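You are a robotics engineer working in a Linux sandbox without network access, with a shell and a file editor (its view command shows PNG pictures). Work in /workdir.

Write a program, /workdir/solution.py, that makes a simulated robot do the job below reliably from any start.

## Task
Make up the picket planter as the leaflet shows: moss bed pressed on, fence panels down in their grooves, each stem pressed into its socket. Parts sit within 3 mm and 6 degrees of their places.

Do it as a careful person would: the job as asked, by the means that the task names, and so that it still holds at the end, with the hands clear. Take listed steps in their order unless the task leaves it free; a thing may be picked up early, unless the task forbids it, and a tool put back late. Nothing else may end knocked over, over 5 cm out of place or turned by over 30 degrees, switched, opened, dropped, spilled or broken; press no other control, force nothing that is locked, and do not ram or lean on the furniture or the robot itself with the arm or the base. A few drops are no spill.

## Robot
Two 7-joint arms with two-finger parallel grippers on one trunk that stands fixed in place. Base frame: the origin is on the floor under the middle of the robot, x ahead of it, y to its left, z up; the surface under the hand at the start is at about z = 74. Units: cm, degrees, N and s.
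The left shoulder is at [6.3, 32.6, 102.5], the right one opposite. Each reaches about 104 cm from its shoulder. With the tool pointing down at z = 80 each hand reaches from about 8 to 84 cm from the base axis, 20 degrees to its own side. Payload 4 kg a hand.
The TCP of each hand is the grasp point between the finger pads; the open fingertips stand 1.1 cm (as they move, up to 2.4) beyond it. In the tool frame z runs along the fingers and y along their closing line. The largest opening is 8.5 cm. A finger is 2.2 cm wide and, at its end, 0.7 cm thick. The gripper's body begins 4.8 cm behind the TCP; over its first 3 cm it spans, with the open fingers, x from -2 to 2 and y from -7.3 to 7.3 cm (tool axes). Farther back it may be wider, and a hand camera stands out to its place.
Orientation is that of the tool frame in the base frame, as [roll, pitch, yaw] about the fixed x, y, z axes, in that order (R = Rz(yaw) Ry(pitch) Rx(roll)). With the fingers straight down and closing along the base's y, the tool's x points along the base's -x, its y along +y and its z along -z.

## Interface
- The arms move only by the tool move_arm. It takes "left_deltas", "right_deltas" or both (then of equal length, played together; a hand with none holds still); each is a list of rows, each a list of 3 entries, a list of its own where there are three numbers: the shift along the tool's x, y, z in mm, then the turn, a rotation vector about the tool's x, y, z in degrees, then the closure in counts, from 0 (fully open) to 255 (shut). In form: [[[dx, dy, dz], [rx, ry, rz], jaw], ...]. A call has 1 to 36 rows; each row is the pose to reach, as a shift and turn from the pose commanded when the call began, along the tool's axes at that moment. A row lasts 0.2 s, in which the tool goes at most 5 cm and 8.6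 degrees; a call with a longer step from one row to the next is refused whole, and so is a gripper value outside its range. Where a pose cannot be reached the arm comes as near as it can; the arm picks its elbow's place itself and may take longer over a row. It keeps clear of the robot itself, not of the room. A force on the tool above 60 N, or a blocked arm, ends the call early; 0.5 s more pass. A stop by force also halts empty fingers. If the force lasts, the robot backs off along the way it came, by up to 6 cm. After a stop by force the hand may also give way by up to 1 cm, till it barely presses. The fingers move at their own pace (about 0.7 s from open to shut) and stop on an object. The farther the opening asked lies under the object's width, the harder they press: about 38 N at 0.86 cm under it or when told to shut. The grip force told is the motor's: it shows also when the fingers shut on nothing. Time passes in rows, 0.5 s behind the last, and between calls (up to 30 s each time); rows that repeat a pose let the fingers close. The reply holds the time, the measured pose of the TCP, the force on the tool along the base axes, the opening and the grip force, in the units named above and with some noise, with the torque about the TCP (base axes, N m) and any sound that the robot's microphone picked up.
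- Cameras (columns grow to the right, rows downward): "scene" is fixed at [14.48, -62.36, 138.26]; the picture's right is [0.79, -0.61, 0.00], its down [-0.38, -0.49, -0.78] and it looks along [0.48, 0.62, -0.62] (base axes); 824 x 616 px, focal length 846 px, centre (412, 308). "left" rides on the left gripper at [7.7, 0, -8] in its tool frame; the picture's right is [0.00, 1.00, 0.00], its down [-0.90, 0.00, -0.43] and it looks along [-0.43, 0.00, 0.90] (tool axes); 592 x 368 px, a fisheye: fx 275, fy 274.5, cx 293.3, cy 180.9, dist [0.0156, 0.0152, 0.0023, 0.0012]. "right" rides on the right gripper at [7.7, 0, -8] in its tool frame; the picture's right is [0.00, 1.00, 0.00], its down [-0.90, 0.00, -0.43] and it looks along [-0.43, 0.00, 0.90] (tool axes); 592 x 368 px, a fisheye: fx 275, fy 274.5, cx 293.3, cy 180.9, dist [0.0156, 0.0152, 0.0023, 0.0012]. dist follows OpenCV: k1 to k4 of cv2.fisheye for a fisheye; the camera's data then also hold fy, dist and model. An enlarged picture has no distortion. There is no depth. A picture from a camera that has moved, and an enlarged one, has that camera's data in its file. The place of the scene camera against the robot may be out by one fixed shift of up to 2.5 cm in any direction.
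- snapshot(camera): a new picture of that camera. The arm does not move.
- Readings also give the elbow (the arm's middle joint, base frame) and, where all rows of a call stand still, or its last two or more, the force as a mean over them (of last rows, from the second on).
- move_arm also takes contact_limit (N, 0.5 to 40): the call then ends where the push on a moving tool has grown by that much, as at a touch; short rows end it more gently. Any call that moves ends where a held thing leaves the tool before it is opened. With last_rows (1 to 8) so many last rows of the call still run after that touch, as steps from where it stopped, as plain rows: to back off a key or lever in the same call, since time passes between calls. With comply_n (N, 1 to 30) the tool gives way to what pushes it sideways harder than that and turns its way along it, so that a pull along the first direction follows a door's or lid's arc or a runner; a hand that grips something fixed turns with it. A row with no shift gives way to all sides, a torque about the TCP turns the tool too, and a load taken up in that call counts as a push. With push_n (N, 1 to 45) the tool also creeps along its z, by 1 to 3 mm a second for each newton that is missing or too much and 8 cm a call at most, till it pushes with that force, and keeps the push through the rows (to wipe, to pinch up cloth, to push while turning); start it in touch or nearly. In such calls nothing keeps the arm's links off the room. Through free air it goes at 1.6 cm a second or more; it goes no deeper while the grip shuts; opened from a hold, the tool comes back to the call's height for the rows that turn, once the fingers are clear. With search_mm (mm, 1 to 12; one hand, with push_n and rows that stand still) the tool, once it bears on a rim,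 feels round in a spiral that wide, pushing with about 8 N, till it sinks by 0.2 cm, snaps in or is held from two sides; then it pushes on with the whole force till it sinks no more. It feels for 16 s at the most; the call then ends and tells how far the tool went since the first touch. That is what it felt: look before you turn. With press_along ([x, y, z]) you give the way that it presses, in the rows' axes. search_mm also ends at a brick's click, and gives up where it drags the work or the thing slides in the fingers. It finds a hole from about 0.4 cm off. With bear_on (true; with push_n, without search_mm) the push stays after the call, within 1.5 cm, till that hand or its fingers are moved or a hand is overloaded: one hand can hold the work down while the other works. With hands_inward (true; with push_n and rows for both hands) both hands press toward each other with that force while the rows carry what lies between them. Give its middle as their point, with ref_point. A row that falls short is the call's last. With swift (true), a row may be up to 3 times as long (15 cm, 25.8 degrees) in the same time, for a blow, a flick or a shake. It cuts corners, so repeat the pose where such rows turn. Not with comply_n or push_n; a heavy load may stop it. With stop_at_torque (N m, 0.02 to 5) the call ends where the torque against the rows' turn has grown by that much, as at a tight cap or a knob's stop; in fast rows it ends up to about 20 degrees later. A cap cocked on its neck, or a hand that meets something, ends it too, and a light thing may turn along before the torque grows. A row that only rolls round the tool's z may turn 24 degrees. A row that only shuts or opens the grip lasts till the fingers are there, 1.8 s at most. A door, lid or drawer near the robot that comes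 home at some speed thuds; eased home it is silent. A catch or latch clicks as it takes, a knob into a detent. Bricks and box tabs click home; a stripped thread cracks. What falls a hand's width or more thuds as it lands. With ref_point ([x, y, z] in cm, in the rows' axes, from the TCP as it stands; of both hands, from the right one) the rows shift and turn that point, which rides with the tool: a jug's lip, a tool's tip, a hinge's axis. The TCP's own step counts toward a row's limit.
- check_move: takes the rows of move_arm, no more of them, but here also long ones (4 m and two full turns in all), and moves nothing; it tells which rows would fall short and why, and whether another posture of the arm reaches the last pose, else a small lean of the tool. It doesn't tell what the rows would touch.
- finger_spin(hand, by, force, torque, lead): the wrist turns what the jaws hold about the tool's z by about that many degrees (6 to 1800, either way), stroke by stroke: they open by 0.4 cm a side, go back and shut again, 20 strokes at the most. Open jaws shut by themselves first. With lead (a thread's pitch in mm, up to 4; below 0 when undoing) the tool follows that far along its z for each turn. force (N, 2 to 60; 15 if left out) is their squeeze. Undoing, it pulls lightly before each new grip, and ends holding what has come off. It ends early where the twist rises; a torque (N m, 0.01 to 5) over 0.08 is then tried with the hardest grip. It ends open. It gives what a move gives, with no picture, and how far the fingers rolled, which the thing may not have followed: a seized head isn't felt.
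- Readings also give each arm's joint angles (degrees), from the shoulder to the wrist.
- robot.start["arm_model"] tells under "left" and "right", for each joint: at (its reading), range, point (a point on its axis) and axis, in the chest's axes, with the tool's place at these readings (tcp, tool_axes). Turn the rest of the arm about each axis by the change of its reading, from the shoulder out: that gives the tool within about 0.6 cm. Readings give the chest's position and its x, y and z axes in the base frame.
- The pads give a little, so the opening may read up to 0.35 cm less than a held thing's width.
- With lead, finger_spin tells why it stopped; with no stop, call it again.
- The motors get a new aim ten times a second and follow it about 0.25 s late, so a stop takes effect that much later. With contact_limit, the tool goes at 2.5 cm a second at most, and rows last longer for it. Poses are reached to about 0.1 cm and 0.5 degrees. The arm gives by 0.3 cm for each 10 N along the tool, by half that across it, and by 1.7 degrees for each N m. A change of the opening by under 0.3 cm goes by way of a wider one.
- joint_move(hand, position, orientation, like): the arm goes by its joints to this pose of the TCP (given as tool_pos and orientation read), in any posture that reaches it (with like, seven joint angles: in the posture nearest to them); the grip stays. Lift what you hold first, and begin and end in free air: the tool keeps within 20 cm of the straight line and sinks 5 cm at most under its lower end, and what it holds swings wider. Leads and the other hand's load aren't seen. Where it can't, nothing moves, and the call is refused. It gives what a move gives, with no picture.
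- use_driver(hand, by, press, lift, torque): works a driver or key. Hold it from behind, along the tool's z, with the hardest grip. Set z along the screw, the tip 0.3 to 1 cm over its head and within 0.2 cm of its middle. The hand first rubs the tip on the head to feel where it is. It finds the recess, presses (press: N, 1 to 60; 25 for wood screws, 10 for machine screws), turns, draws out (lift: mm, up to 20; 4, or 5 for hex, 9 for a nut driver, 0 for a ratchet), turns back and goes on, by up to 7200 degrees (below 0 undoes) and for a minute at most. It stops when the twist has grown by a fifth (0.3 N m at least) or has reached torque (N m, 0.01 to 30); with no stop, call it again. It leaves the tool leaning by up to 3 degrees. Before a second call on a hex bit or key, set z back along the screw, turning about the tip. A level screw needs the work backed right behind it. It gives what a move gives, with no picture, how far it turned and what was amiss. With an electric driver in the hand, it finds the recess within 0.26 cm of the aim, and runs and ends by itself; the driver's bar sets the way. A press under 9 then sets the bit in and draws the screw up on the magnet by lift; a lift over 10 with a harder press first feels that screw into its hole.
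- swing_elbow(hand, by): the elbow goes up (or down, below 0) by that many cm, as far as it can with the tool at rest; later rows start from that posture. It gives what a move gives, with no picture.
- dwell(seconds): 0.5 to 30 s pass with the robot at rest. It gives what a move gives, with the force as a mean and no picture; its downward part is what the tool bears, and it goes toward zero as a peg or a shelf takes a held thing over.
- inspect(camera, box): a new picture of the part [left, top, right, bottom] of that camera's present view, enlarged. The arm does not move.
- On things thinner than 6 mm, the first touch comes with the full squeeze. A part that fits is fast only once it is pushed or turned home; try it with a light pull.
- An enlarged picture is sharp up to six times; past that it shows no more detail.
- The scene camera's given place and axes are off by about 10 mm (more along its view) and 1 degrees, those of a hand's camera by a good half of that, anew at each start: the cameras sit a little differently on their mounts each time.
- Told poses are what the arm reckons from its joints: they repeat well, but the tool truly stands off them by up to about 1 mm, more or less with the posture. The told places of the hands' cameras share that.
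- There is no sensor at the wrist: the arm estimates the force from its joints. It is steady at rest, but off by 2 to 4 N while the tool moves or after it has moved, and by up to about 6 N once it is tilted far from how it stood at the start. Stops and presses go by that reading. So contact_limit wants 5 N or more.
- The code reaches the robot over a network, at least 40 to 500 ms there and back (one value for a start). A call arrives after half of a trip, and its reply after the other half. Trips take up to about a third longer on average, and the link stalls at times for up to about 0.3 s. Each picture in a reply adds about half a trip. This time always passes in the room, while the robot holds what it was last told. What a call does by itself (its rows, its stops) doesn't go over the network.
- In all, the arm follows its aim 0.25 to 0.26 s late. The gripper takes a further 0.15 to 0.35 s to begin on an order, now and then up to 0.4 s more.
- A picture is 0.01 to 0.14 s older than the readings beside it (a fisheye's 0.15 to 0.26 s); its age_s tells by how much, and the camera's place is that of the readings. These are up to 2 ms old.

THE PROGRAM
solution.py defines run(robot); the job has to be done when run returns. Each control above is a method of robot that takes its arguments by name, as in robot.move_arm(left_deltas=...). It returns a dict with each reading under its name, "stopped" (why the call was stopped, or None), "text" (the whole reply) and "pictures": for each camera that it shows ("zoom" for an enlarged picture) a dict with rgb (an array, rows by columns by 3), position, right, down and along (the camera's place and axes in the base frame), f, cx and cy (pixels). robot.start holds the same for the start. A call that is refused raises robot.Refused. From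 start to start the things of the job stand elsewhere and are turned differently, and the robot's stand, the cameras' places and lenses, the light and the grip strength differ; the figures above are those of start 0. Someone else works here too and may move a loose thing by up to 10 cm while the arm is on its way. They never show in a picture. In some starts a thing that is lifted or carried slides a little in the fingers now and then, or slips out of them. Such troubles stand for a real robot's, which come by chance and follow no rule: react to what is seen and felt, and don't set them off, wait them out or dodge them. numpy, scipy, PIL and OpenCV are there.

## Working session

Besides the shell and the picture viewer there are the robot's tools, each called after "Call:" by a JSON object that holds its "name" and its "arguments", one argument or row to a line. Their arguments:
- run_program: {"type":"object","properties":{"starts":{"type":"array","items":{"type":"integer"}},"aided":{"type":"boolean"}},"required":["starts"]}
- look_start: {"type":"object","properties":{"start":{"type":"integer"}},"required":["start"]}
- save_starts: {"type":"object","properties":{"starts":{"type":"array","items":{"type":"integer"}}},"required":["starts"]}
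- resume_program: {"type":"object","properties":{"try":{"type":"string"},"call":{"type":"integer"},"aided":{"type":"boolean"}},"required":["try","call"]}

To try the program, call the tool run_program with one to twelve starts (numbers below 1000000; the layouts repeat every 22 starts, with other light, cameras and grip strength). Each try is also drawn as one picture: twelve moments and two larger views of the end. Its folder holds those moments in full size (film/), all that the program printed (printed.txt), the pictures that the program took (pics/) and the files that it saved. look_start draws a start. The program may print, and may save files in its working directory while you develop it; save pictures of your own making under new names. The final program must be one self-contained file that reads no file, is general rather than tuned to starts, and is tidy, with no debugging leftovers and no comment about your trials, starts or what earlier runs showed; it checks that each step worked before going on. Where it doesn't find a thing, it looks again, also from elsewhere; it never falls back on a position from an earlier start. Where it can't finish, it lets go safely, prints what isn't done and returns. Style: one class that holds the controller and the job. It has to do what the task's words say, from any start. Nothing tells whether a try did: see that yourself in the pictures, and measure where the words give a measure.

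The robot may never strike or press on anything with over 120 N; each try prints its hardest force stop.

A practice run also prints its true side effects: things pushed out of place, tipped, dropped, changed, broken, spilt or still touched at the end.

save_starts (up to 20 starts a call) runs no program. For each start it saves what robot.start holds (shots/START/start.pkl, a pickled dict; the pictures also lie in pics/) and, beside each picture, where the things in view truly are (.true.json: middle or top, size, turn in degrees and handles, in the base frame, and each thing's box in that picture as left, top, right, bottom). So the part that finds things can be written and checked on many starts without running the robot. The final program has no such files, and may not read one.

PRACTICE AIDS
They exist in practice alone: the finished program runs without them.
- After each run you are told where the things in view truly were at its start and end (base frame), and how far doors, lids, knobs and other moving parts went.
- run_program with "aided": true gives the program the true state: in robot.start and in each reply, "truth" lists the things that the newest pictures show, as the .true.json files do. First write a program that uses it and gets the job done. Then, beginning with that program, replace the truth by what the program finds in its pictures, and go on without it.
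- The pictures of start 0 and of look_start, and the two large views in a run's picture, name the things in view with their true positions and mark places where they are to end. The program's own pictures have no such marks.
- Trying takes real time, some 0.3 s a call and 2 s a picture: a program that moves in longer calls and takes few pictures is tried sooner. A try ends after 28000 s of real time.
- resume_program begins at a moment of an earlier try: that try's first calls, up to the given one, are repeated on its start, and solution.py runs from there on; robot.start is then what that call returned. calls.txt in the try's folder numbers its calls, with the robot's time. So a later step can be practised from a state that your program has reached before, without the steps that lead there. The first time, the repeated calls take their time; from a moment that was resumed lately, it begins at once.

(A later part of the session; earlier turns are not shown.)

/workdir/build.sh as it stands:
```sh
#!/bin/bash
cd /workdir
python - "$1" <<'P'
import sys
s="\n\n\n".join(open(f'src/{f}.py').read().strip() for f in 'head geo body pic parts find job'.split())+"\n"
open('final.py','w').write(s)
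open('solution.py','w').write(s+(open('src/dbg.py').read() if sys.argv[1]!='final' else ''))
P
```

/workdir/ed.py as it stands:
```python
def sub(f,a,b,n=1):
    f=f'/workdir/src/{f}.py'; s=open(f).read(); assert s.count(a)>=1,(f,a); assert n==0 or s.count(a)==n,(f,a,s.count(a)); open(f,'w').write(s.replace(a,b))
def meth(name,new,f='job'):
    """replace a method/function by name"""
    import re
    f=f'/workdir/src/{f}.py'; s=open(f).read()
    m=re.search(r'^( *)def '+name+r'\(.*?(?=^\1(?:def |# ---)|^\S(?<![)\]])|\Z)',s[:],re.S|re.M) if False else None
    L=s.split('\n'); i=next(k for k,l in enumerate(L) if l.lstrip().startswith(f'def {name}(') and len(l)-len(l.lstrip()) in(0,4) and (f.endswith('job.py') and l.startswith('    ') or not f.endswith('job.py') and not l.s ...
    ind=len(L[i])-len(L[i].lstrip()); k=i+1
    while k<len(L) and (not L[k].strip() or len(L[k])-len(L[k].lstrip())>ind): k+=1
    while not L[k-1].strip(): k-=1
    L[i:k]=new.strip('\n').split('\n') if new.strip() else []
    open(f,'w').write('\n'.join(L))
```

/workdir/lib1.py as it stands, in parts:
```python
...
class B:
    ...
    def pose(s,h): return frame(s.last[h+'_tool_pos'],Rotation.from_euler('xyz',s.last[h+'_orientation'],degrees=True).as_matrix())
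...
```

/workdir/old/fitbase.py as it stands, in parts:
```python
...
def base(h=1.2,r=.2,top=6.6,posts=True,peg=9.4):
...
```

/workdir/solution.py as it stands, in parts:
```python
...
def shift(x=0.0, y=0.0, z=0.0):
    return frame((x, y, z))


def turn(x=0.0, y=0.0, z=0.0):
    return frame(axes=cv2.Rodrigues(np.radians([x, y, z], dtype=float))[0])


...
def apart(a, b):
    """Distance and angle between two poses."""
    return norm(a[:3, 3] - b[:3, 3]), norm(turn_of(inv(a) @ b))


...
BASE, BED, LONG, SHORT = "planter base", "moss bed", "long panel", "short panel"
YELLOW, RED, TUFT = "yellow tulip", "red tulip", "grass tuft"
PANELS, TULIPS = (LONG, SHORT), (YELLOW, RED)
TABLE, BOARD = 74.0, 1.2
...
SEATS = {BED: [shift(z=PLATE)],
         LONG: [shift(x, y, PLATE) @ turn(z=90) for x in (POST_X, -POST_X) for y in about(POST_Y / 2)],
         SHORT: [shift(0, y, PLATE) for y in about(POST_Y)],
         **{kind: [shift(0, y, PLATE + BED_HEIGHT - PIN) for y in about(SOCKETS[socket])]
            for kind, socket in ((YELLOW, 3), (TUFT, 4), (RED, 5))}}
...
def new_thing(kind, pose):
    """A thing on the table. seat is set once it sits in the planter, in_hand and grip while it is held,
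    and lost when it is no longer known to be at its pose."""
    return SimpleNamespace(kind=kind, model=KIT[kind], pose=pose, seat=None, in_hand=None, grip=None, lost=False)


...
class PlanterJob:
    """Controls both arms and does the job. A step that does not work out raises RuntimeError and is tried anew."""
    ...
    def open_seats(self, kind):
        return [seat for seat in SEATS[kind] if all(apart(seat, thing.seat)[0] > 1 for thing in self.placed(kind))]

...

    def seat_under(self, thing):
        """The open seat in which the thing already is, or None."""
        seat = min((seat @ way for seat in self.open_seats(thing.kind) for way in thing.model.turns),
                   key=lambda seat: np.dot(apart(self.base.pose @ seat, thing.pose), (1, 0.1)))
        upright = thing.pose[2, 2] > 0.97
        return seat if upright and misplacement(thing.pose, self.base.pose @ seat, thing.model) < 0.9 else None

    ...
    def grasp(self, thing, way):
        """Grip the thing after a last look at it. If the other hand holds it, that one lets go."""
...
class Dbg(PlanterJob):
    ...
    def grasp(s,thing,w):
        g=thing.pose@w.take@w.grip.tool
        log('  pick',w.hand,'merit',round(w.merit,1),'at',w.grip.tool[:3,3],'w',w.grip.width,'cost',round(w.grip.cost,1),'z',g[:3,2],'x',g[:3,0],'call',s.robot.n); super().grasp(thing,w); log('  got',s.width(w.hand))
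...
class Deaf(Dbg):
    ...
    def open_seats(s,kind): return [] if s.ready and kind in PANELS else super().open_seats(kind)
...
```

Call:
{"name": "run_program", "arguments": {
  "starts": [124,41,30],
  "aided": true
}}

```text
start 124: the program ran to its end; ended at 1011 s after 468 calls; force stops 0; side effects: none; picture: runs/034_start124/film.png
truly, at the start (base frame, cm): long fence panel middle [63.0, 35.5, 78.1], turned 0.0 degrees; long fence panel middle [63.0, 31.3, 78.1], turned 0.0 degrees; long fence panel middle [63.0, 27.1, 78.1], turned 0.0 degrees; long fence panel middle [63.0, 22.9, 78.1], turned 0.0 degrees; short fence panel middle [63.0, 18.7, 78.1], turned 0.0 degrees; short fence panel middle [63.0, 14.5, 78.1], turned 0.0 degrees; moss bed middle [73.5, -5.0, 76.9], turned -90.0 degrees; red tulip middle [68.0, -29.5, 81.7], turned -90.0 degrees; grass tuft middle [87.1, -18.8, 75.1], turned 119.0 degrees; yellow tulip middle [68.0, -36.0, 82.3], turned -90.0 degrees; yellow tulip middle [57.5, -42.5, 82.3], turned -90.0 degrees; grass tuft middle [53.1, -6.1, 76.3], turned -157.0 degrees; red tulip middle [57.5, -36.0, 81.7], turned -90.0 degrees; planter base middle [62.0, -5.0, 79.0], turned -90.0 degrees; planter kit board middle [66.0, -5.0, 75.4], turned -90.0 degrees
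truly, at the end (base frame, cm): long fence panel middle [63.0, 35.5, 78.1], turned 0.0 degrees; long fence panel middle [63.0, 31.3, 78.1], turned 0.0 degrees; long fence panel middle [63.0, 27.1, 78.1], turned 0.0 degrees; long fence panel middle [63.0, 22.9, 78.1], turned 0.0 degrees; short fence panel middle [63.0, 18.7, 78.1], turned 0.0 degrees; short fence panel middle [63.0, 14.5, 78.1], turned 0.0 degrees; moss bed middle [62.1, -5.0, 78.5], turned -90.0 degrees; red tulip middle [62.1, -16.7, 85.1], turned -89.0 degrees; grass tuft middle [62.1, 2.1, 83.9], turned -28.0 degrees; yellow tulip middle [62.1, -7.3, 85.7], turned -89.0 degrees; yellow tulip middle [62.1, -2.6, 85.7], turned -89.0 degrees; grass tuft middle [62.1, -12.0, 83.8], turned 166.0 degrees; red tulip middle [62.0, 6.8, 85.1], turned -90.0 degrees
Setback: the yellow tulip was not heard to snap in.
Setback: the left hand did not get through.
Setback: the red tulip was not heard to snap in.
Setback: the red tulip could not be made out in the hand.
The planter is made up.

start 41: the program ran to its end; ended at 1046 s after 484 calls; force stops 0; side effects: none; picture: runs/034_start41/film.png
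truly, at the start (base frame, cm): long fence panel middle [53.0, 40.5, 78.1], turned 0.0 degrees; long fence panel middle [53.0, 36.3, 78.1], turned 0.0 degrees; long fence panel middle [53.0, 32.1, 78.1], turned 0.0 degrees; long fence panel middle [53.0, 27.9, 78.1], turned 0.0 degrees; short fence panel middle [53.0, 23.7, 78.1], turned 0.0 degrees; short fence panel middle [53.0, 19.5, 78.1], turned 0.0 degrees; moss bed middle [64.8, 5.7, 76.9], turned 108.0 degrees; red tulip middle [58.0, -24.5, 81.7], turned -90.0 degrees; grass tuft middle [41.0, -14.2, 76.3], turned -10.0 degrees; yellow tulip middle [58.0, -31.0, 82.3], turned -90.0 degrees; yellow tulip middle [47.5, -37.5, 82.3], turned -90.0 degrees; grass tuft middle [75.2, -15.4, 75.1], turned -34.0 degrees; red tulip middle [47.5, -31.0, 81.7], turned -90.0 degrees; planter base middle [52.0, 0.0, 79.0], turned -90.0 degrees; planter kit board middle [56.0, 0.0, 75.4], turned -90.0 degrees
truly, at the end (base frame, cm): long fence panel middle [53.0, 40.5, 78.1], turned 0.0 degrees; long fence panel middle [53.0, 36.3, 78.1], turned 0.0 degrees; long fence panel middle [53.0, 32.1, 78.1], turned 0.0 degrees; long fence panel middle [53.0, 27.9, 78.1], turned 0.0 degrees; short fence panel middle [53.0, 23.7, 78.1], turned 0.0 degrees; short fence panel middle [53.0, 19.5, 78.1], turned 0.0 degrees; moss bed middle [52.0, 0.0, 78.5], turned 90.0 degrees; red tulip middle [52.0, 11.8, 85.1], turned -71.0 degrees; grass tuft middle [52.0, 7.0, 83.8], turned -49.0 degrees; yellow tulip middle [52.1, -2.3, 85.7], turned -90.0 degrees; yellow tulip middle [52.0, 2.4, 85.7], turned -90.0 degrees; grass tuft middle [52.1, -7.0, 83.8], turned -17.0 degrees; red tulip middle [52.1, -11.8, 85.1], turned -90.0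 degrees
Setback: the yellow tulip was not heard to snap in.
Setback: the grass tuft slipped out of the fingers.
Setback: the red tulip was not heard to snap in.
The planter is made up.

start 30: the program ran to its end; ended at 1098 s after 422 calls; force stops 0; side effects: none; picture: runs/034_start30/film.png
truly, at the start (base frame, cm): long fence panel middle [43.0, 30.5, 78.1], turned 0.0 degrees; long fence panel middle [43.0, 26.3, 78.1], turned 0.0 degrees; long fence panel middle [43.0, 22.1, 78.1], turned 0.0 degrees; long fence panel middle [43.0, 17.9, 78.1], turned 0.0 degrees; short fence panel middle [43.0, 13.7, 78.1], turned 0.0 degrees; short fence panel middle [43.0, 9.5, 78.1], turned 0.0 degrees; moss bed middle [61.5, -9.4, 76.9], turned 82.0 degrees; red tulip middle [48.0, -34.5, 81.7], turned -90.0 degrees; grass tuft middle [34.0, -31.7, 76.3], turned 1.0 degrees; yellow tulip middle [48.0, -41.0, 82.3], turned -90.0 degrees; yellow tulip middle [37.5, -47.5, 82.3], turned -90.0 degrees; grass tuft middle [32.8, -38.8, 76.3], turned -146.0 degrees; red tulip middle [37.5, -41.0, 81.7], turned -90.0 degrees; planter base middle [42.0, -10.0, 79.0], turned -90.0 degrees; planter kit board middle [46.0, -10.0, 75.4], turned -90.0 degrees
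truly, at the end (base frame, cm): long fence panel middle [43.0, 30.5, 78.1], turned 0.0 degrees; long fence panel middle [43.0, 26.3, 78.1], turned 0.0 degrees; long fence panel middle [43.0, 22.1, 78.1], turned 0.0 degrees; long fence panel middle [43.0, 17.9, 78.1], turned 0.0 degrees; short fence panel middle [43.0, 13.7, 78.1], turned 0.0 degrees; short fence panel middle [43.0, 9.5, 78.1], turned 0.0 degrees; moss bed middle [42.1, -9.9, 78.5], turned 90.0 degrees; red tulip middle [42.2, 1.8, 85.1], turned -90.0 degrees; grass tuft middle [42.2, -2.9, 83.8], turned 97.0 degrees; yellow tulip middle [42.1, -12.3, 85.7], turned -89.0 degrees; yellow tulip middle [42.1, -7.6, 85.7], turned -91.0 degrees; grass tuft middle [42.1, -17.0, 83.8], turned -137.0 degrees; red tulip middle [42.0, -21.7, 85.1], turned -91.0 degrees
Setback: the yellow tulip was not heard to snap in.
Setback: the red tulip was not heard to snap in.
The planter is made up.
```

```bash
cd /workdir && ./build.sh final; for r in 124 41 30; do echo "#### $r"; grep -v "scan\|  aim\|joints allow\|^parts" runs/034_start$r/log.txt | sed 's/the force on the tool changed by as much as was asked; the commanded pose now lies on the row.s line, as far along as the tool got/CONTACT/g' | awk '/^== /{t=($0~/tuft/)} t||/^!!|pop/{print substr($0,1,175)} ' | grep  "^==\|ANEW\|pressed\|!!\|meas\|off\|pop\|False {}" | head -40; done
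```

```text
#### 124
!!  RuntimeError('the yellow tulip was not heard to snap in') call 119 view 26
== grass tuft call 198 t=407.6 cpu 40
  meas [48, 49] [0.94 0.62 0.7  0.67 0.89 0.95] grip [-0.57 -0.01 -0.59 -0.57  0.55  0.42] base [ 0.08 -0.05 -0.13] w [-0.07 -0.08 -0.03] 2.0s
       off [-0.09  0.14  7.78] [-0.1   0.66  0.16] true d=[-0.03 -0.01  0.11] yaw 167.0 tilt 0
  meas [50, 51] [0.96 0.65 0.8  0.9  0.81 0.91] grip [ 0.07  0.02 -0.12 -0.23 -0.11  0.15] base [-0.03 -0.21  0.  ] w [-0.12 -0.21  0.02] 0.3s
       off [-0.07  0.06  6.96] [0.24 0.35 0.09] true d=[-0.    0.1   0.03] yaw 167.0 tilt 0
  pressed right [ 0.   -7.05  3.6 ] z [ 0.16  0.56 -0.81] 
  pressed right [ 0.   -7.05  3.6 ] z [ 0.17  0.56 -0.81] 
  ANEW 0.6921871376498387
  pressed right [ 0.   -7.05  3.6 ] z [ 0.17  0.56 -0.81] heard: snap
== grass tuft call 235 t=497.6 cpu 47
== grass tuft call 254 t=558.1 cpu 56
  meas [58, 59] [0.94 0.62 0.84 0.93 0.75 0.95] grip [ 0.2   0.07 -0.59  0.18 -1.03 -0.33] base [-0.02  0.25  0.03] w [-0.24  0.1  -0.03] 2.1s
       off [-0.27  0.13  7.2 ] [-1.08 -0.31 -0.1 ] true d=[ 0.09 -0.23  0.06] yaw -28.0 tilt 1
  meas [60, 61] [0.92 0.58 0.86 0.95 0.7  0.95] grip [ 0.03  0.   -0.06  0.07  0.31 -0.12] base [-0.05  0.02  0.01] w [-0.28  0.15 -0.02] 0.3s
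       off [0.01 0.03 6.94] [ 0.28  0.32 -0.06] true d=[ 0.2  -0.33  0.01] yaw -28.0 tilt 2
  pressed left [0.   7.05 3.6 ] z [ 0.51 -0.49 -0.71] heard: snap
!!  RuntimeError('the left hand did not get through') call 282 view 61
!!  RuntimeError('the red tulip was not heard to snap in') call 361 view 76
!!  RuntimeError('the red tulip could not be made out in the hand') call 436 view 96
#### 41
!!  RuntimeError('the yellow tulip was not heard to snap in') call 120 view 26
== grass tuft call 206 t=437.4 cpu 43
   #219 move_arm stopped in row 7 (left hand): the held thing left the tool; the commanded pose is now the measured one ['stopped in row 7 (left hand): the held thing left the
!!  RuntimeError('the grass tuft slipped out of the fingers') call 219 view 49
== grass tuft call 268 t=555.3 cpu 57
  meas [67, 68] [0.72 0.34 0.6  0.37 0.79 0.92] grip [ 0.19  0.02 -0.26  0.42  1.69  0.6 ] base [-0.09 -0.   -0.01] w [-0.14  0.06 -0.05] 2.4s
       off [ 0.08 -0.04  7.26] [-1.53 -0.56 -0.12] true d=[ 0.01 -0.06  0.35] yaw -49.0 tilt 1
  pressed left [0.   7.05 3.6 ] z [-0.02 -0.8  -0.6 ] 
  pressed left [0.   7.05 3.6 ] z [-0.02 -0.8  -0.6 ] 
  ANEW -0.19800449759382843
  pressed left [0.   7.05 3.6 ] z [-0.02 -0.8  -0.59] heard: snap
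== grass tuft call 301 t=637.8 cpu 64
== grass tuft call 319 t=688.8 cpu 73
  meas [75, 76] [0.8  0.59 0.7  0.86 0.79 0.92] grip [-0.46 -0.02 -0.41  0.5   0.25 -0.5 ] base [ 0.17 -0.02  0.05] w [ 0.08 -0.21  0.1 ] 1.7s
       off [-0.04  0.    7.56] [-0.53 -0.39 -0.22] true d=[-0.08  0.11 -0.1 ] yaw -17.0 tilt 1
  meas [77, 78] [0.76 0.59 0.81 0.83 0.92 0.96] grip [-0.01  0.02  0.02 -0.02 -0.03 -0.06] base [-0.02  0.03 -0.01] w [ 0.06 -0.19  0.09] 0.3s
       off [-0.04 -0.01  6.88] [0.03 0.01 0.18] true d=[ 0.01  0.04 -0.02] yaw -16.0 tilt 1
  pressed right [ 0.   -7.05  3.6 ] z [ 0.18  0.69 -0.7 ] 
  pressed right [ 0.   -7.05  3.6 ] z [ 0.18  0.69 -0.7 ] 
  ANEW 0.2702742742639259
  pressed right [ 0.   -7.05  3.6 ] z [ 0.18  0.69 -0.7 ] heard: snap
!!  RuntimeError('the red tulip was not heard to snap in') call 381 view 81
#### 30
!!  RuntimeError('the yellow tulip was not heard to snap in') call 113 view 26
== grass tuft call 196 t=486.0 cpu 42
  meas [50, 51] [0.92 0.88 0.78 0.78 0.97 0.8 ] grip [-0.76 -0.11 -0.46 -0.08 -0.76  0.62] base [-0.16  0.01 -0.03] w [-0.28 -0.11  0.  ] 2.2s
       off [ 0.01 -0.06  7.92] [ 0.98 -0.92 -0.32] true d=[ 0.16  0.13 -0.13] yaw 90.0 tilt 0
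  meas [52, 53] [1.   0.83 0.68 0.67 0.9  0.6 ] grip [ 0.1  -0.01 -0.03  0.02 -0.51  0.16] base [ 0.   -0.01 -0.02] w [-0.26 -0.08  0.11] 0.3s
       off [-0.05 -0.04  6.85] [ 0.04 -0.61  0.14] true d=[ 0.19  0.14 -0.04] yaw 91.0 tilt 1
  pressed right [0.   7.05 3.6 ] z [ 0.94 -0.   -0.35] 
  pressed right [0.   7.05 3.6 ] z [ 0.93 -0.01 -0.36] 
  ANEW 0.5706228354904539
  pressed right [0.   7.05 3.6 ] z [ 0.94 -0.   -0.35] heard: snap
== grass tuft call 233 t=585.9 cpu 50
== grass tuft call 251 t=650.5 cpu 60
  meas [60, 61] [0.8  0.43 0.89 0.85 0.63 0.41] grip [-0.18  0.01 -0.64  0.13 -1.69 -0.12] base [0.13 0.01 0.01] w [ 0.11 -0.04  0.02] 1.7s
       off [ 0.04 -0.12  7.59] [1.49 1.19 0.15] true d=[-0.29  0.24 -0.1 ] yaw -137.0 tilt 1
  meas [62, 63] [0.9  0.53 0.85 0.85 0.9  0.95] grip [-0.08 -0.02  0.09  0.13 -0.01 -0.04] base [ 0.03 -0.01  0.  ] w [-0.15 -0.16 -0.05] 0.2s
       off [-0.08  0.1   6.84] [-0.11 -0.17 -0.03] true d=[-0.18  0.19 -0.04] yaw -137.0 tilt 2
  pressed right [ 0.   -7.05  3.6 ] z [-0.49  0.49 -0.72] 
  pressed right [ 0.   -7.05  3.6 ] z [-0.49  0.49 -0.72] 
  ANEW 0.29378600338819183
  pressed right [ 0.   -7.05  3.6 ] z [-0.48  0.49 -0.72] heard: snap
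!!  RuntimeError('the red tulip was not heard to snap in') call 314 view 66
```

```bash
cd /workdir && grep -v "scan\|joints allow\|^parts" runs/034_start124/log.txt | sed 's/the force on the tool changed by as much as was asked; the commanded pose now lies on the row.s line, as far along as the tool got/CONTACT/g' | grep -B12 -A6 "left hand did not get" | cut -c1-330; md5sum solution.py final.py; python -m pyflakes solution.py 2>&1 | head; diff old/final_v2.py solution.py
```

```text
  got 1.29
  aim r [-0.36 -0.64  0.68] 22 side 0.97 hidden 0.18
  meas [58, 59] [0.94 0.62 0.84 0.93 0.75 0.95] grip [ 0.2   0.07 -0.59  0.18 -1.03 -0.33] base [-0.02  0.25  0.03] w [-0.24  0.1  -0.03] 2.1s
       off [-0.27  0.13  7.2 ] [-1.08 -0.31 -0.1 ] true d=[ 0.09 -0.23  0.06] yaw -28.0 tilt 1
  meas [60, 61] [0.92 0.58 0.86 0.95 0.7  0.95] grip [ 0.03  0.   -0.06  0.07  0.31 -0.12] base [-0.05  0.02  0.01] w [-0.28  0.15 -0.02] 0.3s
       off [0.01 0.03 6.94] [ 0.28  0.32 -0.06] true d=[ 0.2  -0.33  0.01] yaw -28.0 tilt 2
   #278 move_arm None ['heard: snap']
   #278 move l True {'step': 0.07, 'contact_limit': 13} left [ 0.01 -0.05 -0.77] 0.6 F [0.4, 0.4, 16.7] w 1.24 
  pressed left [0.   7.05 3.6 ] z [ 0.51 -0.49 -0.71] heard: snap
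== red tulip call 281 t=626.3 cpu 63
   #282 move_arm None ['left hand out of reach, approached as far as the arm can: row 17 (row 17: joint 5, 7 at its end (1 is at the shoulder); short by 1.0 cm and 4.0 degrees)']
   #282 move l False {} left [-0.47  2.51  1.86] 11.5 F [0.5, -0.5, -0.5] w 3.04 ([-4.5, 19.5, 1.1, 76.2, 175.3, -86.1, 175.3], (array([[-34.07,  21.72, -44.2 ,  75.25,  14.96,  88.85,  -8.33]]), array([28.15])))
!!  RuntimeError('the left hand did not get through') call 282 view 61
   #283 move_arm None ['left hand out of reach, approached as far as the arm can: row 1 (row 1: joint 5, 7 at its end (1 is at the shoulder); short by 1.6 cm and 6.0 degrees)']
   #283 move l False {} left [-0.47  2.54  1.86] 11.6 F [0.5, -0.1, -0.2] w 3.04 ([-4.5, 19.5, 1.0, 76.1, 175.4, -86.1, 175.1], (array([[-34.07,  21.72, -44.2 ,  75.25,  14.96,  88.85,  -8.33]]), array([28.15])))
  aim r [-0.31 -0.18  0.93] 41 side 0.94 hidden 0.2
  aim r [ 0.39 -0.4   0.83] 42 side 0.9 hidden 0.25
  fit [72, 73] r [0.67 0.83] moved [0.15 0.1 ] planter base [62.   -4.75 79.  ] yaw 0.0 tilt 0.0 true d=[-0.   -0.25  0.  ] yaw -90.0 tilt 0 0.4s
== red tulip call 329 t=720.7 cpu 68
6cce8fc8c6d2bed3b4ee19fe72a8ac1c  solution.py
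6cce8fc8c6d2bed3b4ee19fe72a8ac1c  final.py
python3.13: No module named pyflakes
483c483
<     grips = [pinch((np.sign(tilt) * (1.1 * cos(tilt) - depth), 0, 1.52 + 1.1 * abs(sin(tilt))), tilt, 1.27, 3.0,
---
>     grips = [pinch((np.sign(tilt) * (1.1 * cos(tilt) - depth), 0, 1.64 + 1.1 * abs(sin(tilt))), tilt, 1.27, 3.0,
810c810,811
<         return seat if misplacement(thing.pose, self.base.pose @ seat, thing.model) < 0.6 else None
---
>         upright = thing.pose[2, 2] > 0.97
>         return seat if upright and misplacement(thing.pose, self.base.pose @ seat, thing.model) < 0.9 else None
1167a1169
>                 entered = [seat for seat in seats if apart(seat, last)[0] < 1.2]
1169c1171
<                 for thing.pose in [*self.search(thing, views), *below, last]:
---
>                 for thing.pose in [*entered, *self.search(thing, views), *below, last]:
1321c1323
<         """Grip the thing and lift it, unless it has fallen into a seat and is fast there."""
---
>         """Grip the thing and lift it, unless it stands in a seat and only needs pressing home."""
1324c1326,1327
<         if seat is not None and self.is_fast(way.hand, self.base.pose @ seat):
---
>         if seat is not None and thing.model.snaps:
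>             self.press(way.hand, shift(z=(self.base.pose @ seat - thing.pose)[2, 3]) @ thing.pose, 22)
1500c1503,1506
<         return False
---
>         all_but_home = model.snaps and misplacement(thing.pose, shift(z=0.2) @ goal, model) < 0.6
>         if all_but_home:
>             self.press_anew(hand, goal)
>         return all_but_home
1509c1515
<             if self.insert(hand, seat, goal) or self.is_fast(hand, goal):
---
>             if self.insert(hand, seat, goal):
1511a1518,1519
>             above = shift(z=goal[2, 3] + HOVER - thing.pose[2, 3]) @ self.tool(hand)
>             self.move(hand, above, step=0.2, contact_limit=20)
1514,1523c1522,1537
<     def is_fast(self, hand, goal):
<         """Draw the held thing back up with a light pull; True where it is in its seat and holds against that."""
<         thing = self.held[hand]
<         above = shift(z=goal[2, 3] + HOVER - thing.pose[2, 3]) @ self.tool(hand)
<         if self.move(hand, above, step=0.2, contact_limit=7):
<             return False
<         if misplacement(thing.pose, goal, thing.model) < 0.5:
<             return True
<         self.move(hand, above, step=0.2, contact_limit=20)
<         return False
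---
>     def press_anew(self, hand, goal):
>         """Grip a part that is all but home higher up, so that the fingertips can't be what bears, and press again.
> 
>         It is never pulled back: a stem that sticks in its socket would lift the bed.
>         """
>         thing, tool = self.held[hand], self.tool(hand)
>         pose = thing.pose
>         self.set_fingers(hand, thing.grip.opening)
>         for rise in (1.5, 0.2 + max(0.1, pose[2, 3] - goal[2, 3])):
>             self.move(hand, shift(z=rise) @ tool)
>         thing.in_hand = inv(self.tool(hand)) @ pose
>         self.set_fingers(hand, SHUT)
>         self.press(hand, goal, 22)
>         if "snap" not in self.heard:
>             self.release(hand)
>             self.lose(thing, "was not heard to snap in")
```

```bash
cd /workdir && python - <<'P'
from ed import *
meth('seat_under','''
    def socket_under(self, thing):
        """The open seat in which the thing already stands, if it is a stem; or None."""
        near = [seat for seat in self.open_seats(thing.kind) if apart(self.base.pose @ seat, thing.pose)[0] < 0.9]
        return near[0] if near and thing.kind in STEMS and thing.pose[2, 2] > 0.97 else None
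''')
sub('job','''        """Grip the thing and lift it, unless it stands in a seat and only needs pressing home."""
        self.grasp(thing, way)
        seat = self.seat_under(thing)
        if seat is not None and thing.model.snaps:
''','''        """Grip the thing and lift it, unless it stands in its socket and only needs pressing home."""
        self.grasp(thing, way)
        seat = self.socket_under(thing)
        if seat is not None:
''')
sub('parts','PANELS, TULIPS = (LONG, SHORT), (YELLOW, RED)','PANELS, TULIPS, STEMS = (LONG, SHORT), (YELLOW, RED), (YELLOW, RED, TUFT)')
P
./build.sh final && awk 'length>120' solution.py; grep -n "seat_under\|is_fast\|secure\|open(\|pickle" solution.py; grep -n -A4 "def apart" solution.py; python - <<'P'
import solution as S, numpy as np
from types import SimpleNamespace as N
j=S.PlanterJob.__new__(S.PlanterJob); j.base=S.new_thing(S.BASE,S.shift(50,3,75.2)@S.turn(z=2)); j.things=[j.base]
for kind in (S.TUFT,S.RED,S.BED,S.LONG):
    for d in (S.shift(.2,.1,.3)@S.turn(z=70), S.shift(0,0,1.4), S.turn(y=20)):
        t=S.new_thing(kind,j.base.pose@S.SEATS[kind][-1]@d); r=j.socket_under(t); print(kind, None if r is None else r[:3,3])
P
cp solution.py old/final_v3.py; md5sum solution.py
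```

```text
89:def apart(a, b):
90-    """Distance and angle between two poses."""
91-    return norm(a[:3, 3] - b[:3, 3]), norm(turn_of(inv(a) @ b))
92-
93-
grass tuft [0.   7.05 3.6 ]
grass tuft None
grass tuft None
red tulip [ 0.   11.75  3.6 ]
red tulip None
red tulip None
moss bed None
moss bed None
moss bed None
long panel None
long panel None
long panel None
542c32e29660623e62359bbe25538fe7  solution.py
```

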